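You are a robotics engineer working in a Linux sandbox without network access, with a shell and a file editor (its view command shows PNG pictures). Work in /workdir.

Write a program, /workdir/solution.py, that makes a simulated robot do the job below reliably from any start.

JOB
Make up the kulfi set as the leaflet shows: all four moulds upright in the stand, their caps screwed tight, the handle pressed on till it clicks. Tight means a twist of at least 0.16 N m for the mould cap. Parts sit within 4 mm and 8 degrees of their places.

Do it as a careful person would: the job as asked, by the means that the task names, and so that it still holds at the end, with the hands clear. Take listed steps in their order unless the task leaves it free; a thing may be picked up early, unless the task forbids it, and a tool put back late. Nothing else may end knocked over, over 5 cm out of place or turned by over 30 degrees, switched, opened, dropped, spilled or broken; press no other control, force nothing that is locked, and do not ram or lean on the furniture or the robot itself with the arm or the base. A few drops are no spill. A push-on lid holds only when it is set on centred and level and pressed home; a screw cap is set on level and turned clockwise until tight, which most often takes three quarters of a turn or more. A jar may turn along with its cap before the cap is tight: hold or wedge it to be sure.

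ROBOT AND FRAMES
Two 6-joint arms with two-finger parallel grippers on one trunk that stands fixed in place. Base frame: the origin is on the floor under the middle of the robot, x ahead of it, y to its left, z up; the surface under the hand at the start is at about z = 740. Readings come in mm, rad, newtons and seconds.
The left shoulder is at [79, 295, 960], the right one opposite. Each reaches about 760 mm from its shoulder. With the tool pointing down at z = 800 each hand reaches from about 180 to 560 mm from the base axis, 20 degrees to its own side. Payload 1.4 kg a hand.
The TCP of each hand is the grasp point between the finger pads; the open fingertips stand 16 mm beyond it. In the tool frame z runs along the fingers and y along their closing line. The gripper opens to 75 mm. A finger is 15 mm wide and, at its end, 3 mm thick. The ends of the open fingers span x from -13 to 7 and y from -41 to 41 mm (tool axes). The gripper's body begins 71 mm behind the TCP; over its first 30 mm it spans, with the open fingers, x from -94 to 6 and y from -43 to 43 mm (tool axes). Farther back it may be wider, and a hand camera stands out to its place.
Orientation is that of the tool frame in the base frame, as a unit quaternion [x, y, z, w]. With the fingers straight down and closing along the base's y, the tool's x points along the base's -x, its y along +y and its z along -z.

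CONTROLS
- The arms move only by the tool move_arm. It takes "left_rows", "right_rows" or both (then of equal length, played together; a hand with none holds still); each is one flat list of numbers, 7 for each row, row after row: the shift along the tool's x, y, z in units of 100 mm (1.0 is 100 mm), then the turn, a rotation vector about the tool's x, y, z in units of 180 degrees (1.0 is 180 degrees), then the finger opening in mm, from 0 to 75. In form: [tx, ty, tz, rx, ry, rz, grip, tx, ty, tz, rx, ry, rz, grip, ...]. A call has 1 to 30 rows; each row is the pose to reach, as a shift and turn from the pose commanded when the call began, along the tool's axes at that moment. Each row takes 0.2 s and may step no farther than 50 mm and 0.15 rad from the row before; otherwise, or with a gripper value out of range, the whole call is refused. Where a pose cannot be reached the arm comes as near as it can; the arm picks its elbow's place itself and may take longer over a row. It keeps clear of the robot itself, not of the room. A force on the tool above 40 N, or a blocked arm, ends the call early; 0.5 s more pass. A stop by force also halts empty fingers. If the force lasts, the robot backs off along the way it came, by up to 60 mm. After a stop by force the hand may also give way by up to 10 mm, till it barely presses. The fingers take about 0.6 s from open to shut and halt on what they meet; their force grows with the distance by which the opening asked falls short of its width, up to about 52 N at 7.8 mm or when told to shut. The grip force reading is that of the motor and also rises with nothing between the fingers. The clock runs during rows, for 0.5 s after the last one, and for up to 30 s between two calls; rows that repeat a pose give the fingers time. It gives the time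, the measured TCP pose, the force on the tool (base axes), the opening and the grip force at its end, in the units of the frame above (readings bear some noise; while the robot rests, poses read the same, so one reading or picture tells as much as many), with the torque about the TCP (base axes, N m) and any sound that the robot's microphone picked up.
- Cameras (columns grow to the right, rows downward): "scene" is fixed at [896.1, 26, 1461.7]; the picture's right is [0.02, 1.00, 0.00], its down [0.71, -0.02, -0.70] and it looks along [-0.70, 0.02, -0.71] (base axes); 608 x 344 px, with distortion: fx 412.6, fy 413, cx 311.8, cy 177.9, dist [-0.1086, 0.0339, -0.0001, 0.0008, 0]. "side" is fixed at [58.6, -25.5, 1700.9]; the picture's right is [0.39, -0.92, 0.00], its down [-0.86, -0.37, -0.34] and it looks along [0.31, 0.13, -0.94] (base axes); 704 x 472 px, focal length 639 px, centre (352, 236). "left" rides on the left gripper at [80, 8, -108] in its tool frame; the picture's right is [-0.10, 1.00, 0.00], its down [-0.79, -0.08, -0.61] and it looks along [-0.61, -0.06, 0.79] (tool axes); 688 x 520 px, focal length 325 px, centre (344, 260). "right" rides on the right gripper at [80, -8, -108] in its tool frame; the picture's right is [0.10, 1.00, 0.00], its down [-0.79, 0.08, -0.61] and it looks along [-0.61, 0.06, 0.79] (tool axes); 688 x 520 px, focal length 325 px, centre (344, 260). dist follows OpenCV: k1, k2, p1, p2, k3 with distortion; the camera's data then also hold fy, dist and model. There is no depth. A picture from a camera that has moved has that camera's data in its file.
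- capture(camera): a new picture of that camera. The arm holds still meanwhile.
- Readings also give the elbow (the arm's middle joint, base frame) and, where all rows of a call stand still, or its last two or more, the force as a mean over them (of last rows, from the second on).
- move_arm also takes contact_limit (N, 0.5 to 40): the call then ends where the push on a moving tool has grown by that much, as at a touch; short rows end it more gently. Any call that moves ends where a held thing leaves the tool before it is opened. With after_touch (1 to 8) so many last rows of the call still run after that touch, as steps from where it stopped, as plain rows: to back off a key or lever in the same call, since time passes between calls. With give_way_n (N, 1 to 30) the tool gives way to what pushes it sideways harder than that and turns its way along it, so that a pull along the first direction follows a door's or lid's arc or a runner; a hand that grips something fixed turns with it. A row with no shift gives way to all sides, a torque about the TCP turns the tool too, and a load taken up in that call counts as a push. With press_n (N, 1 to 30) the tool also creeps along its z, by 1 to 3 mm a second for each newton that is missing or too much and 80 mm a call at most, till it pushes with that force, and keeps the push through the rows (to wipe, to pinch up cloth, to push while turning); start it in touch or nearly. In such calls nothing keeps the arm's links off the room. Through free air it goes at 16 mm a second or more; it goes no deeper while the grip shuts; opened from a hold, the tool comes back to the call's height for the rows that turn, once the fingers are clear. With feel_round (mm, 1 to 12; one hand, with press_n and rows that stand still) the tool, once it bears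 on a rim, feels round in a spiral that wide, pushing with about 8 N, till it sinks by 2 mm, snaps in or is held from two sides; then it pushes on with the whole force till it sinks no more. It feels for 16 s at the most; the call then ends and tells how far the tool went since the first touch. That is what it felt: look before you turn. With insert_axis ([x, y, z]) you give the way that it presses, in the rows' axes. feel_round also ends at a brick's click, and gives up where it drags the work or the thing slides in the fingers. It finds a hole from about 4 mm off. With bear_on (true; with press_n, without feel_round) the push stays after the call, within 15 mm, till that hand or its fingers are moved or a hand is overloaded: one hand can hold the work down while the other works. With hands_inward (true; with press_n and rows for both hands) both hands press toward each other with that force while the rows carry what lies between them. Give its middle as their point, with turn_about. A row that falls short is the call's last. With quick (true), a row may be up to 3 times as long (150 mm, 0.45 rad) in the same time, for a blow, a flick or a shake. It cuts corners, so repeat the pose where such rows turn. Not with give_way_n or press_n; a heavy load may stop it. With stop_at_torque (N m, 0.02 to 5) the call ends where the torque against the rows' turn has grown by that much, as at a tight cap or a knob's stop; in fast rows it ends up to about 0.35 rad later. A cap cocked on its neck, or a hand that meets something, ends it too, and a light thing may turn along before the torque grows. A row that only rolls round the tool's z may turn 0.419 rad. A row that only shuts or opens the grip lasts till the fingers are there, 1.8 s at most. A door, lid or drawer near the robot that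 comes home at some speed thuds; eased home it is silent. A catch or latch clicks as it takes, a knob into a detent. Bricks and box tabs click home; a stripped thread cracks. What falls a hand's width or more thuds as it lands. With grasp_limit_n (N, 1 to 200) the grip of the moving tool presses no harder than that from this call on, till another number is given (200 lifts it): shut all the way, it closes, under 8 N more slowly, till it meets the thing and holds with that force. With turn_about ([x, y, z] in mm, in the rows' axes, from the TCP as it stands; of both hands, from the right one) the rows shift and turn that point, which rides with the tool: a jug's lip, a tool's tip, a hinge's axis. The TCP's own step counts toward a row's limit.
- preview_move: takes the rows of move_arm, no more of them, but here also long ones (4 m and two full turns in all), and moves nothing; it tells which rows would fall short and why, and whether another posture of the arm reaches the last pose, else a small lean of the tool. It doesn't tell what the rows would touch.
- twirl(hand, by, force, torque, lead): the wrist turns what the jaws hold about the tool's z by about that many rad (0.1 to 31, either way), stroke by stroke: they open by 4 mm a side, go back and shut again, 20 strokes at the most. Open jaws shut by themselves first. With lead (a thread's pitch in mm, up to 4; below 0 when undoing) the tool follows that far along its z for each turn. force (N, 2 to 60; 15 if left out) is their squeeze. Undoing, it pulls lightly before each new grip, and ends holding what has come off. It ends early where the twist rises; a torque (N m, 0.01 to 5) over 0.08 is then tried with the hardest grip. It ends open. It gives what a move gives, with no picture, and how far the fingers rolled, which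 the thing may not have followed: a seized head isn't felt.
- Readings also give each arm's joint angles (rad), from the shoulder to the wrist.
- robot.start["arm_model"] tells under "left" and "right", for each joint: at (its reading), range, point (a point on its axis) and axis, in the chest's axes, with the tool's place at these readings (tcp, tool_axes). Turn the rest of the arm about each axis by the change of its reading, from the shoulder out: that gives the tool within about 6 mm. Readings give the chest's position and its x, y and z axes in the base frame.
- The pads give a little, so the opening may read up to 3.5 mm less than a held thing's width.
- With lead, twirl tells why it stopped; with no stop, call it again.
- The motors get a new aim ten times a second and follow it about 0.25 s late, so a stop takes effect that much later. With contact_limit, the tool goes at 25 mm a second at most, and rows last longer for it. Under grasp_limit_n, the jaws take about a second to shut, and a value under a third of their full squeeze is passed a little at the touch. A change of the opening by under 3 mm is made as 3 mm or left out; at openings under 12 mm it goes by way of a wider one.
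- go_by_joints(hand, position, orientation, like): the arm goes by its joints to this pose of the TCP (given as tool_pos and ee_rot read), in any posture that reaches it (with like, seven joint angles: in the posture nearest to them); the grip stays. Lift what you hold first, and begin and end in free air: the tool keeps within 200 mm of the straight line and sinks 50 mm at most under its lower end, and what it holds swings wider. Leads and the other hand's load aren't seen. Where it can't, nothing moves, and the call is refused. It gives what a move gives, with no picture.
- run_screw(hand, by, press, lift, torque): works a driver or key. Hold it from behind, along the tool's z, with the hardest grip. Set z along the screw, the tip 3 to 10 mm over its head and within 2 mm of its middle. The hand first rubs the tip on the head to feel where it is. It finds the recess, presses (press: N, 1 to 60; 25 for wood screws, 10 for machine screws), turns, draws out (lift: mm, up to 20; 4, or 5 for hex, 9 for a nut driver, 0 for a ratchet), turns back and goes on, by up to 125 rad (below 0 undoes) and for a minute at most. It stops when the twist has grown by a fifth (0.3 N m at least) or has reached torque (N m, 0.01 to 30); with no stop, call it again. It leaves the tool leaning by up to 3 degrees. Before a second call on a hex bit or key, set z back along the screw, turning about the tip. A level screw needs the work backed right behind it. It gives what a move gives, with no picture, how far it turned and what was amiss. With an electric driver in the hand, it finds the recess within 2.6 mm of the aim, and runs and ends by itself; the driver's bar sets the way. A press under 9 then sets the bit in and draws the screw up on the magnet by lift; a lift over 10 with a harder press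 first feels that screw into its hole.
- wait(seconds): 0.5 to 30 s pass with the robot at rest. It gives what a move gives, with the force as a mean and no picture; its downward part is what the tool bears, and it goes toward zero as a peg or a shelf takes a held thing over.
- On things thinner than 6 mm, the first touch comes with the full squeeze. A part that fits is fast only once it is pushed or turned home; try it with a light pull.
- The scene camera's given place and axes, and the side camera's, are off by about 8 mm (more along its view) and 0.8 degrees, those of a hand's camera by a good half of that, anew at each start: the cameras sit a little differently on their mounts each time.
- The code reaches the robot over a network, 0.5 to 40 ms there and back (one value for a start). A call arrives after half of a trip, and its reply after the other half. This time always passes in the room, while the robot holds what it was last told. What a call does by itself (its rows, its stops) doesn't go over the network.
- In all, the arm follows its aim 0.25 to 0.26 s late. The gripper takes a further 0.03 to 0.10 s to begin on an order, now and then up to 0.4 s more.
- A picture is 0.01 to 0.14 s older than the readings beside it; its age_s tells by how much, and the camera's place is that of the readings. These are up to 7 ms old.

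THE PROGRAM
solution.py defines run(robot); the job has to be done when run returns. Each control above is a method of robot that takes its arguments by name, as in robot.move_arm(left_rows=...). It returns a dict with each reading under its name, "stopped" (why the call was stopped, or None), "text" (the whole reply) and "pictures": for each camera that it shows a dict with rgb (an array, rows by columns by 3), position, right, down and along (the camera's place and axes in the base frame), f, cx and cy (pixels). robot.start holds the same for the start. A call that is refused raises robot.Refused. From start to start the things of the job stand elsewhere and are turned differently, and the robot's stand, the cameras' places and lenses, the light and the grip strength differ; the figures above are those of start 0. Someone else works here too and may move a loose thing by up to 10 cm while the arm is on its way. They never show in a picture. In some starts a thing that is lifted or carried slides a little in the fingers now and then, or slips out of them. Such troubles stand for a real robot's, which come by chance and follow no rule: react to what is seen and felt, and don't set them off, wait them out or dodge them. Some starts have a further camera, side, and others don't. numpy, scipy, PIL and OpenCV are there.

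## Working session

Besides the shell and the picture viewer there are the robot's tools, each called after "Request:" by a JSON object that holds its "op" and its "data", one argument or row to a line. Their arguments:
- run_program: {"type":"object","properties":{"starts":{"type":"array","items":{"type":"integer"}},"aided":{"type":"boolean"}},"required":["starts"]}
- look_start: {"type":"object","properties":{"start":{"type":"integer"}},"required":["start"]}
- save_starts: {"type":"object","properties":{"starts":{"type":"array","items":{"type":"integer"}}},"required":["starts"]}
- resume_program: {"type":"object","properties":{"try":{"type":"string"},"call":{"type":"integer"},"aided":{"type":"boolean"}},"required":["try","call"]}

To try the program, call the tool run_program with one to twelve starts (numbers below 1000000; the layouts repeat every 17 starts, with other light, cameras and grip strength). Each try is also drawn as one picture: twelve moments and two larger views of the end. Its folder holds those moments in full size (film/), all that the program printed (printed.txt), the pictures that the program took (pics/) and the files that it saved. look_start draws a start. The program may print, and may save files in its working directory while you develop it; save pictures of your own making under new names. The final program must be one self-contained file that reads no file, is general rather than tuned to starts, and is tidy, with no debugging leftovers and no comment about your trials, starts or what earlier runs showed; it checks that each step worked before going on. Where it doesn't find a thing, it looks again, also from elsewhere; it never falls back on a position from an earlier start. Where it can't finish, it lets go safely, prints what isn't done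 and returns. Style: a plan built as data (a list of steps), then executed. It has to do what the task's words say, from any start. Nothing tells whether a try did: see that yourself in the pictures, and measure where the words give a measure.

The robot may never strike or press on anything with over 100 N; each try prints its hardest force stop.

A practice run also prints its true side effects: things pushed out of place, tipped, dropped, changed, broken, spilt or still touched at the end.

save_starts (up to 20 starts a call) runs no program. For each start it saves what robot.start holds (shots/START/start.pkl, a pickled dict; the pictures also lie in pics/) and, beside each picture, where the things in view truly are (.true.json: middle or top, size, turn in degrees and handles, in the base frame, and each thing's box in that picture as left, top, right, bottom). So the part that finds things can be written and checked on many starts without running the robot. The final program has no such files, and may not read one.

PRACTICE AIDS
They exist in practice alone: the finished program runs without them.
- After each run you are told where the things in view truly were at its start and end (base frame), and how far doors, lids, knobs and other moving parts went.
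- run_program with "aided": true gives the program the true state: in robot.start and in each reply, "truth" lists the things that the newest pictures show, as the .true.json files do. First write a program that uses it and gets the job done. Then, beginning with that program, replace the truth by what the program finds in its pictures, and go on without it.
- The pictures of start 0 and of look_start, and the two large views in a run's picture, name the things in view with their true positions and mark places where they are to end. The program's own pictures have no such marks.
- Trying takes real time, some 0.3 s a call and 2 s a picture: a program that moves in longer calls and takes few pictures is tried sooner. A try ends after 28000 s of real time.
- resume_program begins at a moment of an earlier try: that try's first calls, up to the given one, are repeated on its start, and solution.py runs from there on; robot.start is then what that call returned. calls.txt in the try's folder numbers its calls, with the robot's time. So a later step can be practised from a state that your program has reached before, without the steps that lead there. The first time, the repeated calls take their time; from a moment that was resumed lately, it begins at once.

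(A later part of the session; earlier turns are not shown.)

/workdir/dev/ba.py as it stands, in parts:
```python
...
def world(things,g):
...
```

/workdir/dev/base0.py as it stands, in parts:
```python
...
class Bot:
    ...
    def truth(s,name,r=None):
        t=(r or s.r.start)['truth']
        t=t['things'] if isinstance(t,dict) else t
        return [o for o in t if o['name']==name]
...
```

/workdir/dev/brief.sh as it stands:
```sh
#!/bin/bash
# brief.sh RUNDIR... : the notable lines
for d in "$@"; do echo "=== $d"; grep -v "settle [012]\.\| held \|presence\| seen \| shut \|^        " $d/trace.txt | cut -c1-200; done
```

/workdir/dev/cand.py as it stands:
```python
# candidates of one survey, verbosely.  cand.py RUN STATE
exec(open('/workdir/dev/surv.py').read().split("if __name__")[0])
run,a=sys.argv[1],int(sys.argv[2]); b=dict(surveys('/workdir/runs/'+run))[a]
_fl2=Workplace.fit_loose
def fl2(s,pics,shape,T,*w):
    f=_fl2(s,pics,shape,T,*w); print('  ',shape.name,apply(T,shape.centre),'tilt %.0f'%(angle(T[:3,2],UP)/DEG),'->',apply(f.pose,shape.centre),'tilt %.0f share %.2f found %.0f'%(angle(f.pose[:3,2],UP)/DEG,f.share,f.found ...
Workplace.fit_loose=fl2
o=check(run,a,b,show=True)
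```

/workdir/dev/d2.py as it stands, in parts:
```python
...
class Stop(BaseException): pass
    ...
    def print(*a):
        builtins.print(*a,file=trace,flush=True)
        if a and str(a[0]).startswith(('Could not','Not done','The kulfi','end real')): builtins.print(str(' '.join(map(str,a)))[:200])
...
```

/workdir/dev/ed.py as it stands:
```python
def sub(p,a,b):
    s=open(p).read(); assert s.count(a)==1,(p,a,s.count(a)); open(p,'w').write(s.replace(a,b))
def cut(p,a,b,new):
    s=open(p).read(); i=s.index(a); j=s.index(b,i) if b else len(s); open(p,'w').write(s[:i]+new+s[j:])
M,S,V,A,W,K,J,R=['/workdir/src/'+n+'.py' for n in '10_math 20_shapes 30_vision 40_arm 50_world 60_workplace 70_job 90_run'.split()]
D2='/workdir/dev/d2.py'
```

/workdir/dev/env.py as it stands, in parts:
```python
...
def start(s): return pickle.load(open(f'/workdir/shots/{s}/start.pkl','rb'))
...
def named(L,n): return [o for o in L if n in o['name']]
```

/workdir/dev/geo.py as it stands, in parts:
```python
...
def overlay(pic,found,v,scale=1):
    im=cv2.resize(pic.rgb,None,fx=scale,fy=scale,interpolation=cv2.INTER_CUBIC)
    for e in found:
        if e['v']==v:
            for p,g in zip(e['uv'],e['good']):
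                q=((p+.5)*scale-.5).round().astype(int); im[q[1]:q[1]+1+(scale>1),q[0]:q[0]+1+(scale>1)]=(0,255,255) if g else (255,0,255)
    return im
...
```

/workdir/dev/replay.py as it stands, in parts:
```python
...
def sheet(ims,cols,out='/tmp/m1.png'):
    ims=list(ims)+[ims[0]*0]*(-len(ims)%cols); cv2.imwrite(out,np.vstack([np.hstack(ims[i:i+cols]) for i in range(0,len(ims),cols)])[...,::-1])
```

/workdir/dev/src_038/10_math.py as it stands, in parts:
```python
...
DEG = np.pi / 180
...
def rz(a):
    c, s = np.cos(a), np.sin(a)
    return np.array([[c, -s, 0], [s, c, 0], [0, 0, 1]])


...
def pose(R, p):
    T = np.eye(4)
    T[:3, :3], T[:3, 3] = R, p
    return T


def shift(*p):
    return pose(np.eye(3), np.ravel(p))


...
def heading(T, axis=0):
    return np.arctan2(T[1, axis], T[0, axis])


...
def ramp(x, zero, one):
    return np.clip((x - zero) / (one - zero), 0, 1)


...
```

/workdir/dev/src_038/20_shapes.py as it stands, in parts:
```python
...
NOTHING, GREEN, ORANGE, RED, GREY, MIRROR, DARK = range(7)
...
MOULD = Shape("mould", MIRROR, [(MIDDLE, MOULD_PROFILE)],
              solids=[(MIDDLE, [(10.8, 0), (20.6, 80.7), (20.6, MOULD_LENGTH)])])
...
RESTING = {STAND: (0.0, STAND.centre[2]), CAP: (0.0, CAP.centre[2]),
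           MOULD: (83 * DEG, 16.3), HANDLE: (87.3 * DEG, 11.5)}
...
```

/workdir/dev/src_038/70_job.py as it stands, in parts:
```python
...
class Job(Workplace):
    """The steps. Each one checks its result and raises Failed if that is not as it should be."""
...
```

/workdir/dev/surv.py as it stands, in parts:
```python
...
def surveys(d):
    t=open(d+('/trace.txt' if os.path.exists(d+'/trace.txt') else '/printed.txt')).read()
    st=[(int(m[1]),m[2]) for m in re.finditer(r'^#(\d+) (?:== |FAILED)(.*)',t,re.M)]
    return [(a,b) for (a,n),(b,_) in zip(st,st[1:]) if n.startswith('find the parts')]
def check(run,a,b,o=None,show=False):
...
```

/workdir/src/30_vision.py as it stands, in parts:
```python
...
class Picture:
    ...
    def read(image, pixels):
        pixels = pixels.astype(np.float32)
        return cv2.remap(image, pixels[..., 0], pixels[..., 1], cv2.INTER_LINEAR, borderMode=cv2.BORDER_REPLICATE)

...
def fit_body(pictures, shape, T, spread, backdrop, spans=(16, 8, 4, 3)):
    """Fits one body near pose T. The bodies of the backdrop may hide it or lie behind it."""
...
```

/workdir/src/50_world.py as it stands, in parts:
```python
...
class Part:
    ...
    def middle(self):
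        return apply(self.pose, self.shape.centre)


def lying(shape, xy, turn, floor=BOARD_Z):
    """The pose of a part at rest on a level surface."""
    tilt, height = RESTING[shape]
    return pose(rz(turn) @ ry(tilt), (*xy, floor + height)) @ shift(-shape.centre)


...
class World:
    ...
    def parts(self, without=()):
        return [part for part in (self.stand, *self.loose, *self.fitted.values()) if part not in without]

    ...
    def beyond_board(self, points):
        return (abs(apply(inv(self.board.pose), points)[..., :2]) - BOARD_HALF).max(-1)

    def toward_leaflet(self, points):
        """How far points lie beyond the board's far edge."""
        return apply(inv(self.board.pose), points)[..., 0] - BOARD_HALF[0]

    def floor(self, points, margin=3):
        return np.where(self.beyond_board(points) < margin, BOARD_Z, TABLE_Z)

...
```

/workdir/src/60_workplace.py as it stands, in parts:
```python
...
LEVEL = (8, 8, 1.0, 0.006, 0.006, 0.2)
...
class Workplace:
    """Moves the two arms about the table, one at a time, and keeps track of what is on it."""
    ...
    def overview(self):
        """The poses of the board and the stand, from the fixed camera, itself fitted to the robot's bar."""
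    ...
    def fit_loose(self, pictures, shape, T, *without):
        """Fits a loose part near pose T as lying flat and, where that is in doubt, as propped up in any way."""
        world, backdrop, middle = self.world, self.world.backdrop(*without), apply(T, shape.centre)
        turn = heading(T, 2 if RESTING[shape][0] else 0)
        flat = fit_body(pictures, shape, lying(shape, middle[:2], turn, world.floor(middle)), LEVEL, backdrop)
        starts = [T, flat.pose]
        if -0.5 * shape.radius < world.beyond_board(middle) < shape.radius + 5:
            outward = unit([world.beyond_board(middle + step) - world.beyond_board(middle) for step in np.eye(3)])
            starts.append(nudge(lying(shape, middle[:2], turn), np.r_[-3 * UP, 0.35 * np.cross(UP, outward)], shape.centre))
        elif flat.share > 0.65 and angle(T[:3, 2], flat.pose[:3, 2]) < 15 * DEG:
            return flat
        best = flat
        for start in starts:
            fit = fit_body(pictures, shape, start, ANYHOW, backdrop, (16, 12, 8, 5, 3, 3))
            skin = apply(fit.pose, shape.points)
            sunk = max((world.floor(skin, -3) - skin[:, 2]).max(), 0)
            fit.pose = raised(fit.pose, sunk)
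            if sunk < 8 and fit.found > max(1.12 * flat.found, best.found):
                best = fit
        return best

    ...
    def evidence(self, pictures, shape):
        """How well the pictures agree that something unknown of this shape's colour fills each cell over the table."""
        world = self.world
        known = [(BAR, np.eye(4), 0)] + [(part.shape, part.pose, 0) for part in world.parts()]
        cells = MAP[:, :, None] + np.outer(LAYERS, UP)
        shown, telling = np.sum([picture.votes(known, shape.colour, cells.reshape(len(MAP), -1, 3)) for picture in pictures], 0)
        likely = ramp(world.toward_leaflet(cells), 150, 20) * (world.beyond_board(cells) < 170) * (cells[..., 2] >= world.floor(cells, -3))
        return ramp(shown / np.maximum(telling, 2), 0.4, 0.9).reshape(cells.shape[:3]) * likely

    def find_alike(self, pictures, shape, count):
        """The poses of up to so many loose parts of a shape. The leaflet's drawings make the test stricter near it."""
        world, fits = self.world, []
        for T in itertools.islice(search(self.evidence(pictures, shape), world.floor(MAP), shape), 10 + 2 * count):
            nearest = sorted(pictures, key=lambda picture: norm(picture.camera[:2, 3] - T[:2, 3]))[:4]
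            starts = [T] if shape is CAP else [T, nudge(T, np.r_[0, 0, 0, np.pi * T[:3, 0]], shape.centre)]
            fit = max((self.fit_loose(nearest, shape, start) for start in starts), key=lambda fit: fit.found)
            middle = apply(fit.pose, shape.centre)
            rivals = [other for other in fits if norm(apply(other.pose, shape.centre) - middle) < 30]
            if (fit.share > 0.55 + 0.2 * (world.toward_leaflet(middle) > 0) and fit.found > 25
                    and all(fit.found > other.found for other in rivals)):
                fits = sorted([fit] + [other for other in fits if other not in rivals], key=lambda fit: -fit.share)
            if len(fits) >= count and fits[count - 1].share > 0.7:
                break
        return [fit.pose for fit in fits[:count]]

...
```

```bash
cd /workdir && cat > /tmp/e.py <<'EOF'
exec(open('/workdir/dev/ed.py').read())
sub(K,'''        turn = heading(T, 2 if RESTING[shape][0] else 0)
        flat = fit_body(pictures, shape, lying(shape, middle[:2], turn, world.floor(middle)), LEVEL, backdrop)
''','''        upright, floor = T[2, 2] > 0.8, world.floor(middle)
        turn = heading(T, 0 if upright else 2)
        flat = fit_body(pictures, shape, pose(rz(turn), (*middle[:2], floor)) if upright else lying(shape, middle[:2], turn, floor),
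                        LEVEL, backdrop)
''')
EOF
python3 /tmp/e.py && (python3 dev/surv.py '03[4-7]_*' > /tmp/s1.txt 2>&1 & python3 dev/surv.py '038_*' > /tmp/s2.txt 2>&1; wait; cat /tmp/s1.txt /tmp/s2.txt)
```

```text
Traceback (most recent call last):
  File "/workdir/dev/surv.py", line 31, in <module>
    for a,b in surveys(d)[:4 if '57' not in d else 2]: o=check(os.path.basename(d),a,b,o)
                                                         ~~~~~^^^^^^^^^^^^^^^^^^^^^^^^^^^
  File "/workdir/dev/surv.py", line 14, in check
    o=o or Off(run,a); load_state(o.job,open(f'/workdir/runs/{run}/state_{a}.pkl','rb').read()); job=o.job; job.surveyed=False
           ~~~^^^^^^^
  File "<string>", line 5, in __init__
  File "<string>", line 26, in load_log
FileNotFoundError: [Errno 2] No such file or directory: '/workdir/runs/034_start18/log.pkl'
038_start41 44 left pics 0 missing 0 fits 16 least share 0.74 stand tilt 0.1 7 s
038_start43 47 left pics 0 missing 0 fits 36 least share 0.74 stand tilt 0.1 11 s
038_start43 66 left pics 0 missing 0 fits 28 least share 0.78 stand tilt 0.1 9 s
038_start51 44 left pics 0 missing 0 fits 42 least share 0.57 stand tilt 0.1 12 s 
      mould [490.8 246.9 768.2] off [57.8  1.9  0.2] tilt 83 +0 share 0.57 found 123
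038_start51 165 left pics 0 missing 0 fits 6 least share 0.75 stand tilt 0.1 3 s
038_start52 45 left pics 0 missing 0 fits 14 least share 0.90 stand tilt 0.0 6 s
038_start53 44 left pics 0 missing 1 fits 84 least share 0.72 stand tilt 0.2 26 s
038_start53 62 left pics 0 missing 1 fits 84 least share 0.85 stand tilt 0.1 28 s
038_start53 652 left pics 0 missing 0 fits 2 least share 0.90 stand tilt 0.1 2 s
038_start53 675 left pics 0 missing 0 fits 2 least share 0.96 stand tilt 0.0 2 s
038_start54 46 left pics 0 missing 0 fits 84 least share 0.55 stand tilt 0.1 26 s 
      mould [405.7 289.6 768.2] off [-27.3  -5.4   0.2] tilt 83 +0 share 0.55 found 143
038_start55 50 left pics 0 missing 0 fits 64 least share 0.66 stand tilt 0.2 18 s 
      cap [ 532.2 -223.6  756.4] off [ 6.2  0.4 -0.6] tilt 24 -1 share 0.84 found 107
038_start56 46 left pics 0 missing 0 fits 35 least share 0.73 stand tilt 0.1 13 s 
      cap [358.5 137.6 758.7] off [-0.5  6.6 -1.3] tilt 0 +0 share 0.99 found 173 
      cap [ 580.6 -266.3  760.2] off [-3.4  5.7  2.2] tilt 25 -0 share 0.98 found 113 
      mould [399.2 251.8 766.3] off [ 1.2  6.8 -1.7] tilt 83 -0 share 0.95 found 181 
      mould [533.8 326.2 768. ] off [ 0.8  6.2 -0. ] tilt 83 +0 share 0.90 found 205 
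      mould [398.2 328.2 768.2] off [0.2 8.2 0.2] tilt 83 +0 share 0.73 found 119
038_start56 169 left pics 0 missing 0 fits 9 least share 0.93 stand tilt 0.1 6 s 
      cap [358.3 137.7 758.9] off [-0.7  6.7 -1.1] tilt 0 +0 share 0.98 found 182
038_start57 48 left pics 8 missing 0 fits 42 least share 0.59 stand tilt 0.1 15 s 
      mould [354.8 324.1 762.3] off [ 6.8  4.1 -5.7] tilt 83 +3 share 0.87 found 111 
      mould [482.9 239.7 802. ] off [-0.1 -5.3 34. ] tilt 83 +91 share 0.59 found 110
038_start57 122 left pics 0 missing 0 fits 62 least share 0.73 stand tilt 6.4 31 s 
      mould [489.8 323.2 762.7] off [ 6.8  3.2 -6.3] tilt 83 -3 share 0.87 found 221
038_start59 46 left pics 0 missing 1 fits 84 least share 0.69 stand tilt 0.0 29 s
038_start61 43 left pics 0 missing 0 fits 42 least share 0.57 stand tilt 0.1 12 s 
      mould [154.6 -17.7 788.2] off [ -93.4 -262.7   20.2] tilt 83 -83 share 0.57 found 46
038_start61 155 left pics 0 missing 0 fits 10 least share 0.93 stand tilt 0.0 6 s
038_start61 309 left pics 0 missing 0 fits 3 least share 0.99 stand tilt 0.2 3 s
038_start62 46 left pics 0 missing 0 fits 16 least share 0.78 stand tilt 0.1 7 s
038_start62 168 left pics 0 missing 0 fits 8 least share 0.92 stand tilt 0.1 6 s
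038_start62 208 left pics 0 missing 0 fits 8 least share 0.80 stand tilt 0.2 6 s
038_start62 235 left pics 0 missing 0 fits 8 least share 0.88 stand tilt 0.2 6 s
```

```bash
cd /workdir && python3 dev/cand.py 038_start53 44 | grep mould; cat > /tmp/t1.py <<'EOF'
exec(open('/workdir/dev/surv.py').read().split("if __name__")[0])
run,a=sys.argv[1],int(sys.argv[2]); b=dict(surveys('/workdir/runs/'+run))[a]
Workplace.find_loose=lambda s,p: True
o=check(run,a,b)
ims=[]
for p in o.pics[:3]:
    slope = np.hypot(*np.gradient(cv2.GaussianBlur(p.tones.mean(2), (0, 0), 1.5)))
    m=np.dstack([p.colours[MIRROR],ramp(cv2.GaussianBlur(slope, (0, 0), 2), 0.004, 0.008),p.colours[DARK]])
    ims+=[p.rgb,(m*255).astype(np.uint8)]
sheet([cv2.resize(i,None,fx=.8,fy=.8) for i in ims],2)
EOF
python3 /tmp/t1.py 038_start53 44
```

```text
   mould [432.2 245.9 767.1] tilt 83 -> [434.8 244.4 768.5] tilt 83 share 0.83 found 192
   mould [432.2 245.9 767.1] tilt 97 -> [440.8 244.5 768.2] tilt 83 share 0.50 found 115
   mould [437.2 320.9 772.1] tilt 83 -> [434.9 319.2 769. ] tilt 83 share 0.72 found 167
   mould [437.2 320.9 772.1] tilt 97 -> [440.9 318.6 768.3] tilt 83 share 0.49 found 115
   mould [302.2 245.9 772.1] tilt 83 -> [299.7 246.1 766.9] tilt 83 share 0.96 found 169
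   mould [302.2 245.9 772.1] tilt 97 -> [303.4 247.2 768.1] tilt 83 share 0.57 found 99
   mould [545.1 -13.3 752.1] tilt 83 -> [551.6 -12.4 770.3] tilt 70 share 0.61 found 113
   mould [545.1 -13.3 752.1] tilt 97 -> [551.9 -12.9 769.9] tilt 94 share 0.60 found 107
   mould [520.5 459.4 787.8] tilt 0 -> [521.1 461.2 790.4] tilt 3 share 0.16 found 10
   mould [520.5 459.4 787.8] tilt 180 -> [521.2 459.  789. ] tilt 178 share 0.17 found 13
   mould [ 545.1 -108.3  752.1] tilt 83 -> [ 549.6 -106.9  767. ] tilt 73 share 0.49 found 101
   mould [ 545.1 -108.3  752.1] tilt 97 -> [ 545.4 -108.5  756.3] tilt 83 share 0.52 found 103
   mould [462.2 250.9 767.1] tilt 83 -> [437.5 244.2 769.4] tilt 85 share 0.79 found 181
   mould [462.2 250.9 767.1] tilt 97 -> [462.9 249.1 768.2] tilt 83 share 0.40 found 86
   mould [206.8 -62.3 752.1] tilt 83 -> [202.3 -63.  765.1] tilt 85 share 0.47 found 82
   mould [206.8 -62.3 752.1] tilt 97 -> [201.2 -57.5 756.4] tilt 83 share 0.42 found 83
   mould [206.8 -27.3 752.1] tilt 83 -> [202.4 -26.6 766.3] tilt 85 share 0.50 found 67
   mould [206.8 -27.3 752.1] tilt 97 -> [201.  -28.2 756.4] tilt 83 share 0.47 found 65
   mould [545.1  31.7 757.1] tilt 83 -> [545.3  30.6 756.3] tilt 83 share 0.38 found 55
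   mould [545.1  31.7 757.1] tilt 97 -> [546.3  30.9 756.2] tilt 83 share 0.45 found 63
   mould [ 540.1 -143.3  757.1] tilt 83 -> [ 537.7 -143.6  763.1] tilt 79 share 0.47 found 100
   mould [ 540.1 -143.3  757.1] tilt 97 -> [ 546.  -140.9  769.2] tilt 94 share 0.51 found 105
   mould [540.1 -43.3 757.1] tilt 83 -> [538.7 -45.3 763.6] tilt 84 share 0.43 found 91
   mould [540.1 -43.3 757.1] tilt 97 -> [540.  -43.9 763.9] tilt 86 share 0.43 found 88
   mould [555.1 166.7 757.1] tilt 83 -> [554.6 165.  760.1] tilt 89 share 0.44 found 53
   mould [555.1 166.7 757.1] tilt 97 -> [557.  163.9 768.5] tilt 90 share 0.53 found 59
   mould [407.9 329.3 767.1] tilt 83 -> [405.7 325.8 768.3] tilt 83 share 0.35 found 77
   mould [407.9 329.3 767.1] tilt 97 -> [408.1 325.3 768.3] tilt 83 share 0.35 found 73
   mould [553.1 129.9 757.1] tilt 83 -> [556.6 126.3 770.8] tilt 66 share 0.58 found 64
   mould [553.1 129.9 757.1] tilt 97 -> [551.9 128.8 756.3] tilt 83 share 0.43 found 51
   mould [206.8  97.7 752.1] tilt 83 -> [201.3  97.7 756.4] tilt 83 share 0.42 found 58
   mould [206.8  97.7 752.1] tilt 97 -> [201.3  99.  756.4] tilt 83 share 0.47 found 59
   mould [297.8 245.8 767.1] tilt 83 -> [303.2 247.  768.6] tilt 83 share 0.55 found 96
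   mould [297.8 245.8 767.1] tilt 97 -> [299.7 246.1 766.9] tilt 83 share 0.96 found 170
   mould [422.3 245.9 789.4] tilt 42 -> [434.6 244.4 768.5] tilt 83 share 0.83 found 193
   mould [422.3 245.9 789.4] tilt 138 -> [424.4 245.5 773.4] tilt 91 share 0.42 found 94
   mould [432.2 245.9 767.1] tilt 83 -> [434.8 244.4 768.5] tilt 83 share 0.83 found 192
   mould [432.2 245.9 767.1] tilt 97 -> [440.8 244.5 768.2] tilt 83 share 0.50 found 115
   mould [437.2 320.9 772.1] tilt 83 -> [434.9 319.2 769. ] tilt 83 share 0.72 found 168
   mould [437.2 320.9 772.1] tilt 97 -> [440.9 318.6 768.3] tilt 83 share 0.49 found 115
   mould [302.2 245.9 772.1] tilt 83 -> [299.7 246.1 766.9] tilt 83 share 0.96 found 169
   mould [302.2 245.9 772.1] tilt 97 -> [303.4 247.2 768.1] tilt 83 share 0.57 found 99
   mould [545.1 -13.3 752.1] tilt 83 -> [551.5 -12.5 770.4] tilt 70 share 0.62 found 115
   mould [545.1 -13.3 752.1] tilt 97 -> [552.  -12.9 769.8] tilt 94 share 0.59 found 107
   mould [520.5 459.4 787.8] tilt 0 -> [521.1 461.2 790.4] tilt 3 share 0.16 found 10
   mould [520.5 459.4 787.8] tilt 180 -> [521.2 459.  789. ] tilt 178 share 0.17 found 13
   mould [ 545.1 -108.3  752.1] tilt 83 -> [ 549.7 -106.8  767. ] tilt 73 share 0.49 found 101
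   mould [ 545.1 -108.3  752.1] tilt 97 -> [ 545.4 -108.5  756.3] tilt 83 share 0.52 found 103
   mould [462.2 250.9 767.1] tilt 83 -> [437.5 244.2 769.4] tilt 85 share 0.79 found 181
   mould [462.2 250.9 767.1] tilt 97 -> [462.9 249.1 768.2] tilt 83 share 0.40 found 86
   mould [206.8 -62.3 752.1] tilt 83 -> [202.3 -63.1 765.1] tilt 85 share 0.47 found 81
   mould [206.8 -62.3 752.1] tilt 97 -> [201.2 -57.5 756.4] tilt 83 share 0.42 found 83
   mould [206.8 -27.3 752.1] tilt 83 -> [202.4 -26.8 766. ] tilt 85 share 0.49 found 66
   mould [206.8 -27.3 752.1] tilt 97 -> [201.  -28.2 756.4] tilt 83 share 0.47 found 65
   mould [545.1  31.7 757.1] tilt 83 -> [545.3  30.5 756.3] tilt 83 share 0.37 found 54
   mould [545.1  31.7 757.1] tilt 97 -> [546.3  30.9 756.2] tilt 83 share 0.45 found 63
   mould [ 540.1 -143.3  757.1] tilt 83 -> [ 537.8 -143.6  763. ] tilt 79 share 0.47 found 100
   mould [ 540.1 -143.3  757.1] tilt 97 -> [ 545.9 -141.   769.3] tilt 94 share 0.50 found 103
   mould [540.1 -43.3 757.1] tilt 83 -> [538.9 -45.4 763.4] tilt 84 share 0.42 found 89
   mould [540.1 -43.3 757.1] tilt 97 -> [540.  -44.  763.9] tilt 86 share 0.44 found 91
   mould [555.1 166.7 757.1] tilt 83 -> [554.6 165.  760.1] tilt 89 share 0.44 found 53
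   mould [555.1 166.7 757.1] tilt 97 -> [556.9 164.  768. ] tilt 89 share 0.52 found 58
   mould [407.9 329.3 767.1] tilt 83 -> [405.7 325.8 768.3] tilt 83 share 0.35 found 77
   mould [407.9 329.3 767.1] tilt 97 -> [408.1 325.3 768.3] tilt 83 share 0.35 found 73
   mould [553.1 129.9 757.1] tilt 83 -> [556.5 126.3 770.9] tilt 66 share 0.56 found 62
   mould [553.1 129.9 757.1] tilt 97 -> [551.9 128.9 756.3] tilt 83 share 0.42 found 49
   mould [206.8  97.7 752.1] tilt 83 -> [201.3  97.7 756.4] tilt 83 share 0.42 found 59
   mould [206.8  97.7 752.1] tilt 97 -> [201.3  99.1 756.4] tilt 83 share 0.46 found 58
   mould [297.8 245.8 767.1] tilt 83 -> [303.2 247.  768.6] tilt 83 share 0.55 found 96
   mould [297.8 245.8 767.1] tilt 97 -> [299.7 246.1 766.9] tilt 83 share 0.96 found 170
   mould [422.3 245.9 789.4] tilt 42 -> [434.6 244.4 768.5] tilt 83 share 0.83 found 193
   mould [422.3 245.9 789.4] tilt 138 -> [424.4 245.5 773.4] tilt 91 share 0.42 found 94
      mould [299.7 246.1 766.9] off [ 1.7  1.1 -1.1] tilt 83 +0 share 0.96 found 170 
      mould [434.6 244.4 768.5] off [ 1.6 -0.6  0.5] tilt 83 -0 share 0.83 found 193 
      mould [434.9 319.2 769. ] off [ 1.9 -0.8  1. ] tilt 83 -0 share 0.72 found 168
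038_start53 44 left pics 0 missing 9 fits 0 least share 1.00 stand tilt 0.1 0 s
```

View /tmp/m1.png

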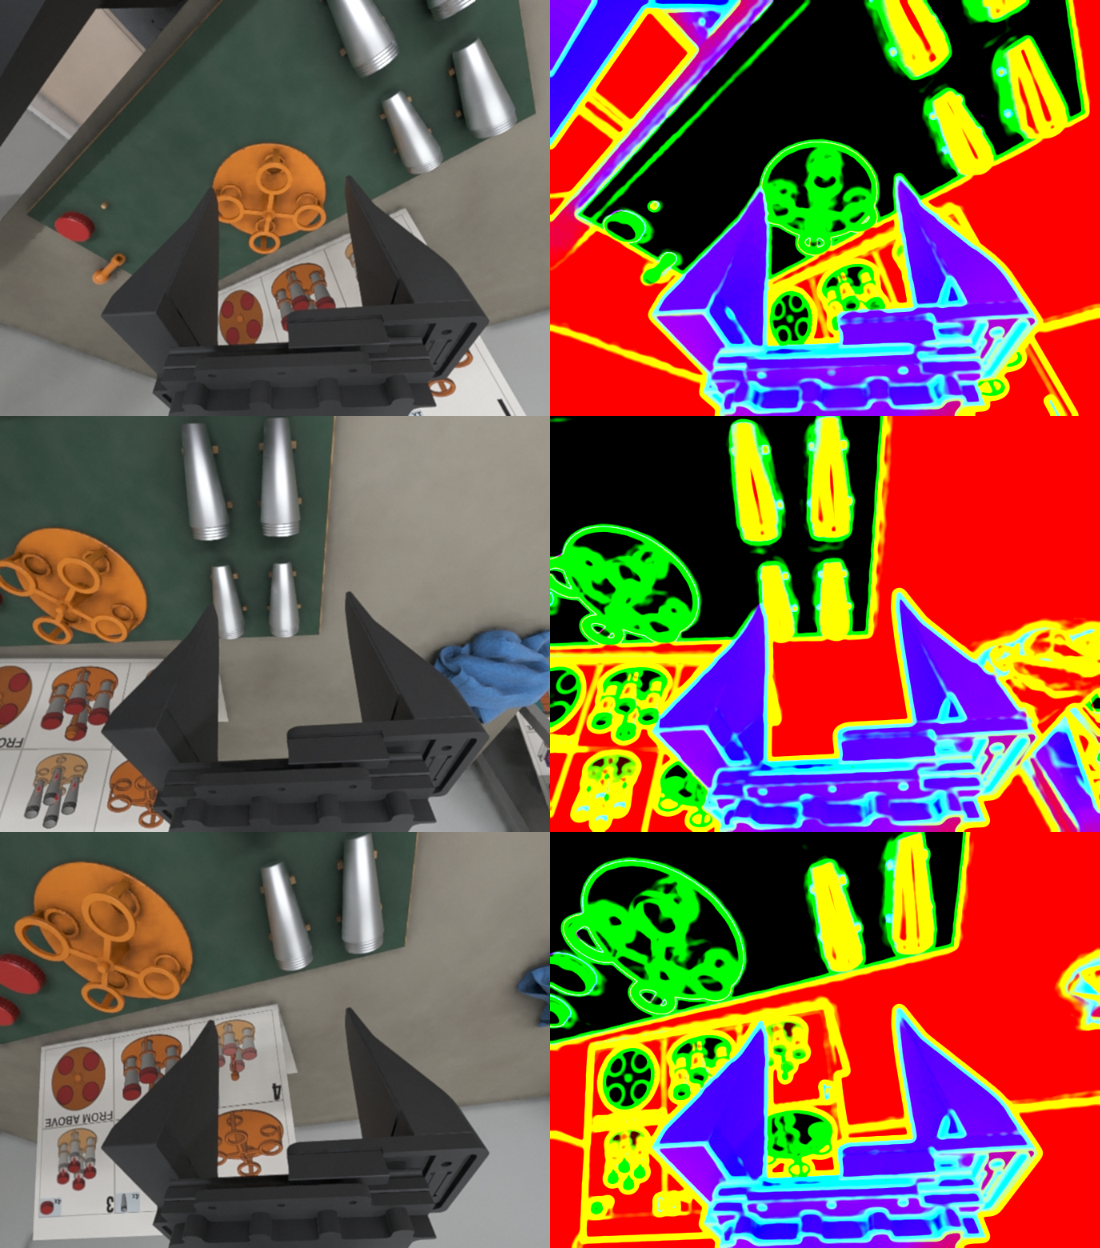

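```bash
cd /workdir && cat > /tmp/e.py <<'EOF'
exec(open('/workdir/dev/ed.py').read())
sub(K,'''        likely = ramp(world.toward_leaflet(cells), 150, 20) * (world.beyond_board(cells) < 170) * (cells[..., 2] >= world.floor(cells, -3))
        return ramp(shown / np.maximum(telling, 2), 0.4, 0.9).reshape(cells.shape[:3]) * likely
''','''        agreed = ramp(shown / (telling + 0.25), 0.35, 0.85).reshape(cells.shape[:3])
        likely = np.interp(world.beyond_board(cells), (-5, 10, 160, 170), (1, 0.65, 0.65, 0) if shape is MOULD else (1, 1, 1, 0))
        return agreed * likely * ramp(world.toward_leaflet(cells), 150, 20) * (cells[..., 2] >= world.floor(cells, -3))
''')
sub(K,'''fit.share > 0.55 + 0.2 * (world.toward_leaflet(middle) > 0) and''','''fit.share > 0.55 + 0.2 * ramp(world.beyond_board(middle), 0, 25) and''')
sub(K,'''The leaflet's drawings make the test stricter near it.''','''Off the board, where look-alikes are, the test is stricter.''')
EOF
python3 /tmp/e.py && sed -i "s/        o=None$/        o=None\n        if not os.path.exists(d+'\/log.pkl'): continue/" dev/surv.py && (python3 dev/surv.py '03[4-7]_*' > /tmp/s1.txt 2>&1 & python3 dev/surv.py '038_*' > /tmp/s2.txt 2>&1; wait; cat /tmp/s1.txt /tmp/s2.txt)
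```

```text
035_start18 47 left pics 0 missing 0 fits 14 least share 0.87 stand tilt 0.1 8 s
035_start18 438 left pics 0 missing 0 fits 2 least share 0.94 stand tilt 0.2 2 s
035_start18 462 left pics 0 missing 0 fits 2 least share 0.82 stand tilt 0.1 2 s
035_start18 486 left pics 0 missing 0 fits 2 least share 0.99 stand tilt 0.2 2 s
035_start23 50 left pics 0 missing 0 fits 14 least share 0.72 stand tilt 0.2 8 s
035_start31 48 left pics 0 missing 0 fits 14 least share 0.79 stand tilt 0.1 7 s
036_start35 46 left pics 0 missing 0 fits 14 least share 0.76 stand tilt 0.1 8 s
036_start36 46 left pics 0 missing 0 fits 14 least share 0.73 stand tilt 0.1 8 s
036_start36 449 left pics 0 missing 0 fits 2 least share 1.00 stand tilt 0.1 3 s
036_start37 48 left pics 0 missing 0 fits 14 least share 0.84 stand tilt 0.1 8 s 
      cap [ 509.5 -228.   748. ] off [ 3.5  1.  -7. ] tilt 18 -18 share 0.84 found 92
036_start37 181 left pics 0 missing 0 fits 8 least share 0.79 stand tilt 0.0 7 s
036_start38 48 left pics 0 missing 0 fits 42 least share 0.70 stand tilt 0.2 14 s
036_start38 160 left pics 0 missing 0 fits 56 least share 0.66 stand tilt 0.1 18 s
037_start39 48 left pics 0 missing 0 fits 15 least share 0.83 stand tilt 0.1 7 s
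037_start41 48 left pics 0 missing 0 fits 14 least share 0.74 stand tilt 0.0 8 s
037_start41 91 left pics 8 missing 0 fits 14 least share 0.78 stand tilt 0.0 8 s
037_start41 122 left pics 8 missing 0 fits 14 least share 0.75 stand tilt 0.0 8 s
037_start41 154 left pics 8 missing 0 fits 14 least share 0.77 stand tilt 0.0 8 s
037_start42 47 left pics 0 missing 0 fits 14 least share 0.83 stand tilt 0.1 7 s
037_start43 47 left pics 0 missing 0 fits 16 least share 0.73 stand tilt 0.0 8 s
037_start43 117 left pics 0 missing 0 fits 16 least share 0.78 stand tilt 0.0 9 s
037_start43 157 left pics 0 missing 0 fits 30 least share 0.75 stand tilt 0.2 11 s
037_start43 199 left pics 0 missing 0 fits 16 least share 0.74 stand tilt 0.0 9 s 
      cap [ 497.1 -223.3  758.6] off [ 2.1 -1.3  0.6] tilt 26 -9 share 0.83 found 99
037_start45 48 left pics 0 missing 0 fits 16 least share 0.85 stand tilt 0.1 9 s
037_start46 46 left pics 0 missing 0 fits 14 least share 0.82 stand tilt 0.1 7 s
037_start46 64 left pics 0 missing 0 fits 14 least share 0.84 stand tilt 0.1 7 s
037_start47 46 left pics 0 missing 0 fits 14 least share 0.76 stand tilt 0.1 6 s
037_start49 47 left pics 0 missing 0 fits 14 least share 0.72 stand tilt 0.1 7 s 
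      cap [ 465.2 -274.1  748.1] off [ 4.2 -0.1 -8.9] tilt 24 -24 share 0.74 found 64
037_start50 46 left pics 0 missing 0 fits 14 least share 0.75 stand tilt 0.1 6 s 
      mould [241.7 221.8 768.1] off [-6.3  1.8  0.1] tilt 83 -0 share 0.75 found 81
038_start41 44 left pics 0 missing 0 fits 14 least share 0.74 stand tilt 0.1 7 s
038_start43 47 left pics 0 missing 0 fits 16 least share 0.74 stand tilt 0.1 9 s
038_start43 66 left pics 0 missing 0 fits 14 least share 0.78 stand tilt 0.1 8 s
038_start51 44 left pics 0 missing 0 fits 14 least share 0.86 stand tilt 0.1 8 s
038_start51 165 left pics 0 missing 0 fits 6 least share 0.75 stand tilt 0.1 4 s
038_start52 45 left pics 0 missing 0 fits 14 least share 0.89 stand tilt 0.0 8 s
038_start53 44 left pics 0 missing 0 fits 14 least share 0.72 stand tilt 0.1 8 s
038_start53 62 left pics 0 missing 0 fits 14 least share 0.84 stand tilt 0.1 8 s
038_start53 652 left pics 0 missing 0 fits 2 least share 0.90 stand tilt 0.1 3 s
038_start53 675 left pics 0 missing 0 fits 2 least share 0.96 stand tilt 0.0 3 s
038_start54 46 left pics 0 missing 0 fits 14 least share 0.76 stand tilt 0.1 8 s
038_start55 50 left pics 0 missing 0 fits 64 least share 0.67 stand tilt 0.2 19 s 
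      cap [ 532.2 -223.6  756.4] off [ 6.2  0.4 -0.6] tilt 24 -1 share 0.84 found 107
038_start56 46 left pics 0 missing 0 fits 17 least share 0.74 stand tilt 0.1 7 s 
      cap [358.5 137.6 758.7] off [-0.5  6.6 -1.3] tilt 0 +0 share 0.99 found 173 
      mould [399.2 251.8 766.3] off [ 1.2  6.8 -1.7] tilt 83 -0 share 0.95 found 181 
      mould [533.8 326.2 768. ] off [ 0.8  6.2 -0. ] tilt 83 +0 share 0.90 found 205 
      mould [398.3 328.2 768.1] off [0.3 8.2 0.1] tilt 83 +0 share 0.74 found 121
038_start56 169 left pics 0 missing 0 fits 8 least share 0.93 stand tilt 0.1 6 s 
      cap [358.3 137.7 758.9] off [-0.7  6.7 -1.1] tilt 0 +0 share 0.98 found 182
038_start57 48 left pics 8 missing 0 fits 42 least share 0.64 stand tilt 0.1 14 s 
      mould [354.8 324.1 762.3] off [ 6.8  4.1 -5.7] tilt 83 +3 share 0.87 found 111 
      mould [570.3   6.4 768.3] off [  87.3 -238.6    0.3] tilt 83 -0 share 0.64 found 114
038_start57 122 left pics 8 missing 0 fits 50 least share 0.58 stand tilt 6.5 22 s 
      mould [485.9 246.2 773.6] off [2.9 1.2 4.6] tilt 83 +9 share 0.74 found 158 
      mould [413.2 247.7 772.5] off [65.2  2.7  3.5] tilt 83 +7 share 0.58 found 99
038_start59 46 left pics 0 missing 0 fits 36 least share 0.72 stand tilt 0.0 12 s
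038_start61 43 left pics 0 missing 0 fits 14 least share 0.89 stand tilt 0.1 7 s
038_start61 155 left pics 0 missing 0 fits 10 least share 0.93 stand tilt 0.0 7 s
038_start61 309 left pics 0 missing 0 fits 3 least share 0.99 stand tilt 0.2 4 s
038_start62 46 left pics 0 missing 0 fits 14 least share 0.78 stand tilt 0.1 8 s
038_start62 168 left pics 0 missing 0 fits 8 least share 0.92 stand tilt 0.1 7 s
038_start62 208 left pics 0 missing 0 fits 8 least share 0.80 stand tilt 0.2 7 s
038_start62 235 left pics 0 missing 0 fits 8 least share 0.87 stand tilt 0.2 7 s
```

```bash
cd /workdir && cat > dev/overv.py <<'EOF'
# overview() on all logged scene pictures
exec(open('/workdir/dev/off.py').read())
import glob,os
for d in sorted(sum((glob.glob('/workdir/runs/'+g) for g in sys.argv[1:]),[])):
    if not os.path.exists(d+'/log.pkl'): continue
    L=pickle.load(open(d+'/log.pkl','rb')); s=int(d.split('start')[1]); tr=truth(s%17); out=[]
    for n,k,r in [x for x in L if x[0]=='capture' and x[1]['camera']=='scene'][:2]:
        p=r['pictures']['scene']; p['rgb']=cv2.imdecode(p['rgb'],1)[...,::-1].copy()
        class R: start=start(s%17); capture=staticmethod(lambda **k:r)
        try: b,st=Job(R).overview()
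        except Failed as e: out.append(str(e)); continue
        out.append(f"board {b[:2,3]-named(tr,'kit board')[0]['centre'][:2]} {heading(b)/DEG:.1f} stand {st[:2,3]-named(tr,'kulfi stand')[0]['centre'][:2]} {heading(st)/DEG:.1f}")
    print(os.path.basename(d),' | '.join(out),flush=True)
EOF
(python3 dev/overv.py '03[4-7]_*' > /tmp/s1.txt 2>&1 & python3 dev/overv.py '038_*' > /tmp/s2.txt 2>&1; wait; cat /tmp/s1.txt /tmp/s2.txt)
```

```text
035_start18 board [1.6 1.4] -0.1 stand [1.8 1.5] -0.0 | board [1.5 1.3] -0.1 stand [1.8 1.5] -0.1
035_start23 board [ 0.4 -0.9] -0.1 stand [ 0.8 -2.1] -0.1 | board [ 0.4 -0.9] -0.1 stand [ 0.8 -2.1] -0.1
035_start31 board [0.4 0.7] 0.0 stand [0.7 0.8] 0.1 | board [ 0.2 -0.1] 0.0 stand [0.5 0.5] 0.2
036_start35 board [0.1 1. ] 0.1 stand [-0.3  0.7] -0.1 | board [0.1 1. ] 0.1 stand [-0.3  0.6] -0.1
036_start36 board [-3.1  0.6] 0.3 stand [-1.5  1. ] -0.1 | board [-3.3  0.5] 0.3 stand [-1.7  0.8] -0.2
036_start37 board [-0.3  0.3] 0.1 stand [-0.2  1.3] 0.0 | board [-0.4  0.3] 0.1 stand [-0.2  1.3] 0.0
036_start38 board [1.1 1.2] 0.1 stand [1.2 1.2] -0.1 | board [1.1 1.2] 0.1 stand [1.2 1.2] -0.7
037_start39 board [ 0.7 -0.2] -0.0 stand [-0.1  0.2] 0.1 | board [ 0.7 -0.2] -0.0 stand [-0.   0.2] 0.1
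037_start41 board [0.4 0.5] -0.0 stand [0.8 0.1] -0.2 | board [0.4 0.5] -0.0 stand [0.9 0. ] -0.2
037_start42 board [0.5 0.2] -0.1 stand [1.1 0.1] -1.2 | board [0.5 0.1] -0.1 stand [ 1.2 -0.1] -0.2
037_start43 board [0.1 0.3] -0.1 stand [ 0.5 -0.2] -0.2 | board [0.1 0.2] -0.1 stand [ 0.5 -0.3] -0.1
037_start45 board [ 1.5 -3. ] -0.2 stand [ 1.3 -4. ] -0.2 | board [ 1.5 -3.1] -0.2 stand [ 1.3 -4.1] -0.1
037_start46 board [-0.3  1.2] 0.1 stand [-0.1  1.4] 0.0 | board [-0.2  1.3] 0.1 stand [-0.   1.4] 0.0
037_start47 board [ 0.7 -0.9] -0.2 stand [ 1.  -1.7] -0.3 | board [ 0.7 -0.9] -0.2 stand [ 1.  -1.7] -0.4
037_start49 board [0.2 0.8] 0.1 stand [0.5 1.4] 0.2 | board [0.1 0.9] 0.1 stand [0.5 1.3] 0.1
037_start50 board [-0.9 -0.4] 0.1 stand [0.5 0.5] 0.0 | board [-1.  -0.4] 0.0 stand [0.4 0.5] 0.0
038_start41 board [0.4 0.5] -0.0 stand [0.8 0.1] -0.3 | board [0.4 0.5] 0.0 stand [0.8 0.1] -0.2
038_start43 board [0.  0.3] -0.1 stand [ 0.5 -0.3] -0.2 | board [0.  0.2] -0.0 stand [ 0.5 -0.3] -0.0
038_start51 board [ 0.6 -0.1] -0.1 stand [ 1.3 -0.4] -0.1 | board [ 0.5 -0.7] -0.1 stand [ 1.2 -1. ] -0.1
038_start52 board [0.7 1.1] -0.0 stand [1.  0.5] -0.1 | board [0.7 1.1] -0.0 stand [1.  0.5] -0.1
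038_start53 board [0.  0.2] -0.1 stand [ 0.6 -0.8] -0.1 | board [-0.1  0.2] -0.1 stand [ 0.5 -0.8] -0.3
038_start54 board [0.7 0.6] -0.1 stand [ 0.9 -0.3] -0.1 | board [0.6 0.7] -0.1 stand [ 0.9 -0.3] -0.0
038_start55 board [1.8 1.4] -0.0 stand [2.  1.7] 0.5 | board [1.8 1.3] 0.0 stand [2.1 1.7] 0.4
038_start56 board [-0.3  3.8] 0.0 stand [-0.   5.7] -0.6 | board [-0.2  3.8] 0.0 stand [-0.   5.8] -0.3
038_start57 board [0.5 1.5] -0.1 stand [1.  0.4] 0.0 | board [0.6 1.6] -0.0 stand [1.  0.5] 0.1
038_start59 board [0.3 0.4] -0.0 stand [1.1 0.3] -0.1 | board [0.3 0.4] -0.0 stand [1.1 0.2] -0.1
038_start61 board [-0.8 -1.9] -0.3 stand [-0.4 -2.1] 0.9 | board [-1.1 -2.3] -0.3 stand [-0.7 -2.4] 0.9
038_start62 board [ 1.1 -0.8] -0.1 stand [ 1.1 -1.4] -0.4 | board [ 1.1 -0.9] -0.1 stand [ 1.2 -1.6] -0.4
```

```bash
cd /workdir && cat > /tmp/t1.py <<'EOF'
exec(open('/workdir/dev/surv.py').read().split("if __name__")[0])
_ls=load_state
def load_state(job,d):
    _ls(job,d); job.world.board.pose=shift(415.5,56.5,752)
o=None
for a,b in surveys('/workdir/runs/038_start57')[:3]: o=check('038_start57',a,b,o,show=True); print(o.job.world.stand.pose)
sheet([cv2.resize(overlay(p,[(q.shape,q.pose,1) for q in o.job.world.parts()]),None,fx=.75,fy=.75) for p in o.pics[:6]],3)
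EOF
python3 /tmp/t1.py; dev/brief.sh runs/038_start57 | head -40
```

```text
038_start57 48 left pics 8 missing 0 fits 42 least share 0.68 stand tilt 0.1 11 s 
      cap [335.1 163.9 758.8] off [ 2.1  1.9 -1.2] tilt 0 +0 share 0.99 found 144 
      cap [325.1  83.5 758.8] off [ 2.1  1.5 -1.2] tilt 0 +0 share 0.98 found 191 
      cap [317.3 -49.7 758.8] off [ 1.3  0.3 -1.2] tilt 0 +0 share 0.97 found 167 
      cap [ 528.3 -134.3  759.9] off [ 1.3  1.7 -0.1] tilt 0 +0 share 0.96 found 146 
      handle [432.2 164.4 764.2] off [ 2.2  1.4 -0.8] tilt 90 -3 share 0.93 found 151 
      mould [484.9 246.1 768.9] off [1.9 1.1 0.9] tilt 83 +0 share 0.78 found 171 
      mould [350.4 323.7 768.6] off [2.4 3.7 0.6] tilt 83 -0 share 0.74 found 98 
      mould [350.7 248.4 768.2] off [2.7 3.4 0.2] tilt 83 -0 share 0.72 found 121 
      mould [485.8 324.3 769. ] off [2.8 4.3 1. ] tilt 83 -0 share 0.68 found 94
[[  1.    0.    0.  466.6]
 [ -0.    1.   -0.   55.9]
 [ -0.    0.    1.  751.1]
 [  0.    0.    0.    1. ]]
038_start57 122 left pics 8 missing 0 fits 50 least share 0.69 stand tilt 6.5 18 s 
      cap [ 368.2 -138.3  758.8] off [ 2.2 -0.3 -1.2] tilt 0 +0 share 0.98 found 155 
      cap [ 528.9 -134.3  760.3] off [1.9 1.7 0.3] tilt 0 +0 share 0.93 found 129 
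      cap [ 398.6 -258.9  759.7] off [ 1.6 -0.9 -0.3] tilt 0 +0 share 0.91 found 113 
      cap [335.3 164.5 761.8] off [2.3 2.5 1.8] tilt 0 +5 share 0.91 found 124 
      handle [429.7 165.3 762.6] off [ 1.7  2.3 -0.4] tilt 87 +0 share 0.95 found 183 
      mould [351.9 247.9 768.6] off [ 3.9  2.9 -0.4] tilt 83 -0 share 0.95 found 145 
      mould [349.2 323.4 770.8] off [1.2 3.4 1.8] tilt 83 -1 share 0.75 found 99 
      mould [486.7 324.5 768.5] off [ 3.7  4.5 -0.5] tilt 83 -0 share 0.70 found 80 
      mould [484.6 247.3 768.3] off [ 1.6  2.3 -0.7] tilt 83 -0 share 0.69 found 152
[[  1.    0.    0.  448.2]
 [ -0.    1.   -0.1  44.8]
 [ -0.    0.1   1.  760.3]
 [  0.    0.    0.    1. ]]
038_start57 153 left pics 8 missing 0 fits 14 least share 0.71 stand tilt 6.6 13 s 
      cap [ 398.4 -258.2  759.7] off [ 1.4 -0.2 -0.3] tilt 0 +0 share 0.97 found 114 
      cap [ 528.5 -134.5  759.9] off [ 1.5  1.5 -0.1] tilt 0 +0 share 0.95 found 138 
      cap [ 367.6 -137.6  759.1] off [ 1.6  0.4 -0.9] tilt 0 +0 share 0.93 found 145 
      cap [333.9 163.4 759.3] off [ 0.9  1.4 -0.7] tilt 0 +0 share 0.75 found 117 
      handle [429.7 163.9 762.6] off [ 1.7  0.9 -0.4] tilt 87 +0 share 0.92 found 180 
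      mould [485.5 245.8 768.6] off [ 2.5  0.8 -0.4] tilt 83 +0 share 0.80 found 176 
      mould [486.6 324.5 768.2] off [ 3.6  4.5 -0.8] tilt 83 +0 share 0.77 found 108 
      mould [350.6 324.  768.7] off [ 2.6  4.  -0.3] tilt 83 -0 share 0.72 found 94 
      mould [350.9 248.6 768.1] off [ 2.9  3.6 -0.9] tilt 83 -0 share 0.71 found 121
[[  1.    0.    0.  447.8]
 [ -0.    1.   -0.1  44.7]
 [ -0.    0.1   1.  760.2]
 [  0.    0.    0.    1. ]]
=== runs/038_start57
#0 == calibrate the arms  (real 0, busy 0, t 0)
     #23 calibrated left [-14.5   4.7   6.1] [ 0.6 -0.6  0.3 -0.1  0.6  0.1 -4.3 -1.6  3.2] [3.  0.2 2.1] [ 0.1  0.1 -0.2  0.3  0.5]
     #46 calibrated right [3.4 2.6 2.1] [-0.4 -0.6  0.4  0.2  0.3 -0.1  0.6  1.8 -0.4] [ 2.3 -0.2  2.6] [ 0.1  0.1 -0.1  0.5  0.6]
#48 == find the parts  (real 137, busy 111, t None)
     #79 fitted []
#79 == bring the stand within reach  (real 207, busy 161, t None)
#117 FAILED at ['bring_stand', 'line', 'play', 'send']
#122 == find the parts  (real 310, busy 257, t 254.0)
#153 FAILED at ['f', 'survey']
Could not find the parts: the stand is not to be seen.
#153 == find the parts  (real 383, busy 312, t None)
#185 FAILED at ['f', 'survey']
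Could not find the parts: the stand is not to be seen.
#185 == find the parts  (real 462, busy 371, t None)
#217 FAILED at ['f', 'survey']
Could not find the parts: the stand is not to be seen.
#217 == find the parts  (real 534, busy 424, t None)
#249 FAILED at ['f', 'survey']
Could not find the parts: the stand is not to be seen.
#249 == find the parts  (real 599, busy 474, t None)
#281 FAILED at ['f', 'survey']
Could not find the parts: the stand is not to be seen.
#281 == find the parts  (real 667, busy 524, t None)
#313 FAILED at ['f', 'survey']
Could not find the parts: the stand is not to be seen.
#313 == find the parts  (real 742, busy 576, t None)
#345 FAILED at ['f', 'survey']
Could not find the parts: the stand is not to be seen.
#345 == find the parts  (real 810, busy 626, t None)
#377 FAILED at ['f', 'survey']
Could not find the parts: the stand is not to be seen.
#377 == find the parts  (real 875, busy 675, t None)
#409 FAILED at ['f', 'survey']
Could not find the parts: the stand is not to be seen.
#409 == find the parts  (real 942, busy 727, t None)
#441 FAILED at ['f', 'survey']
Could not find the parts: the stand is not to be seen.
#441 == find the parts  (real 1010, busy 778, t None)
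#473 FAILED at ['f', 'survey']
```

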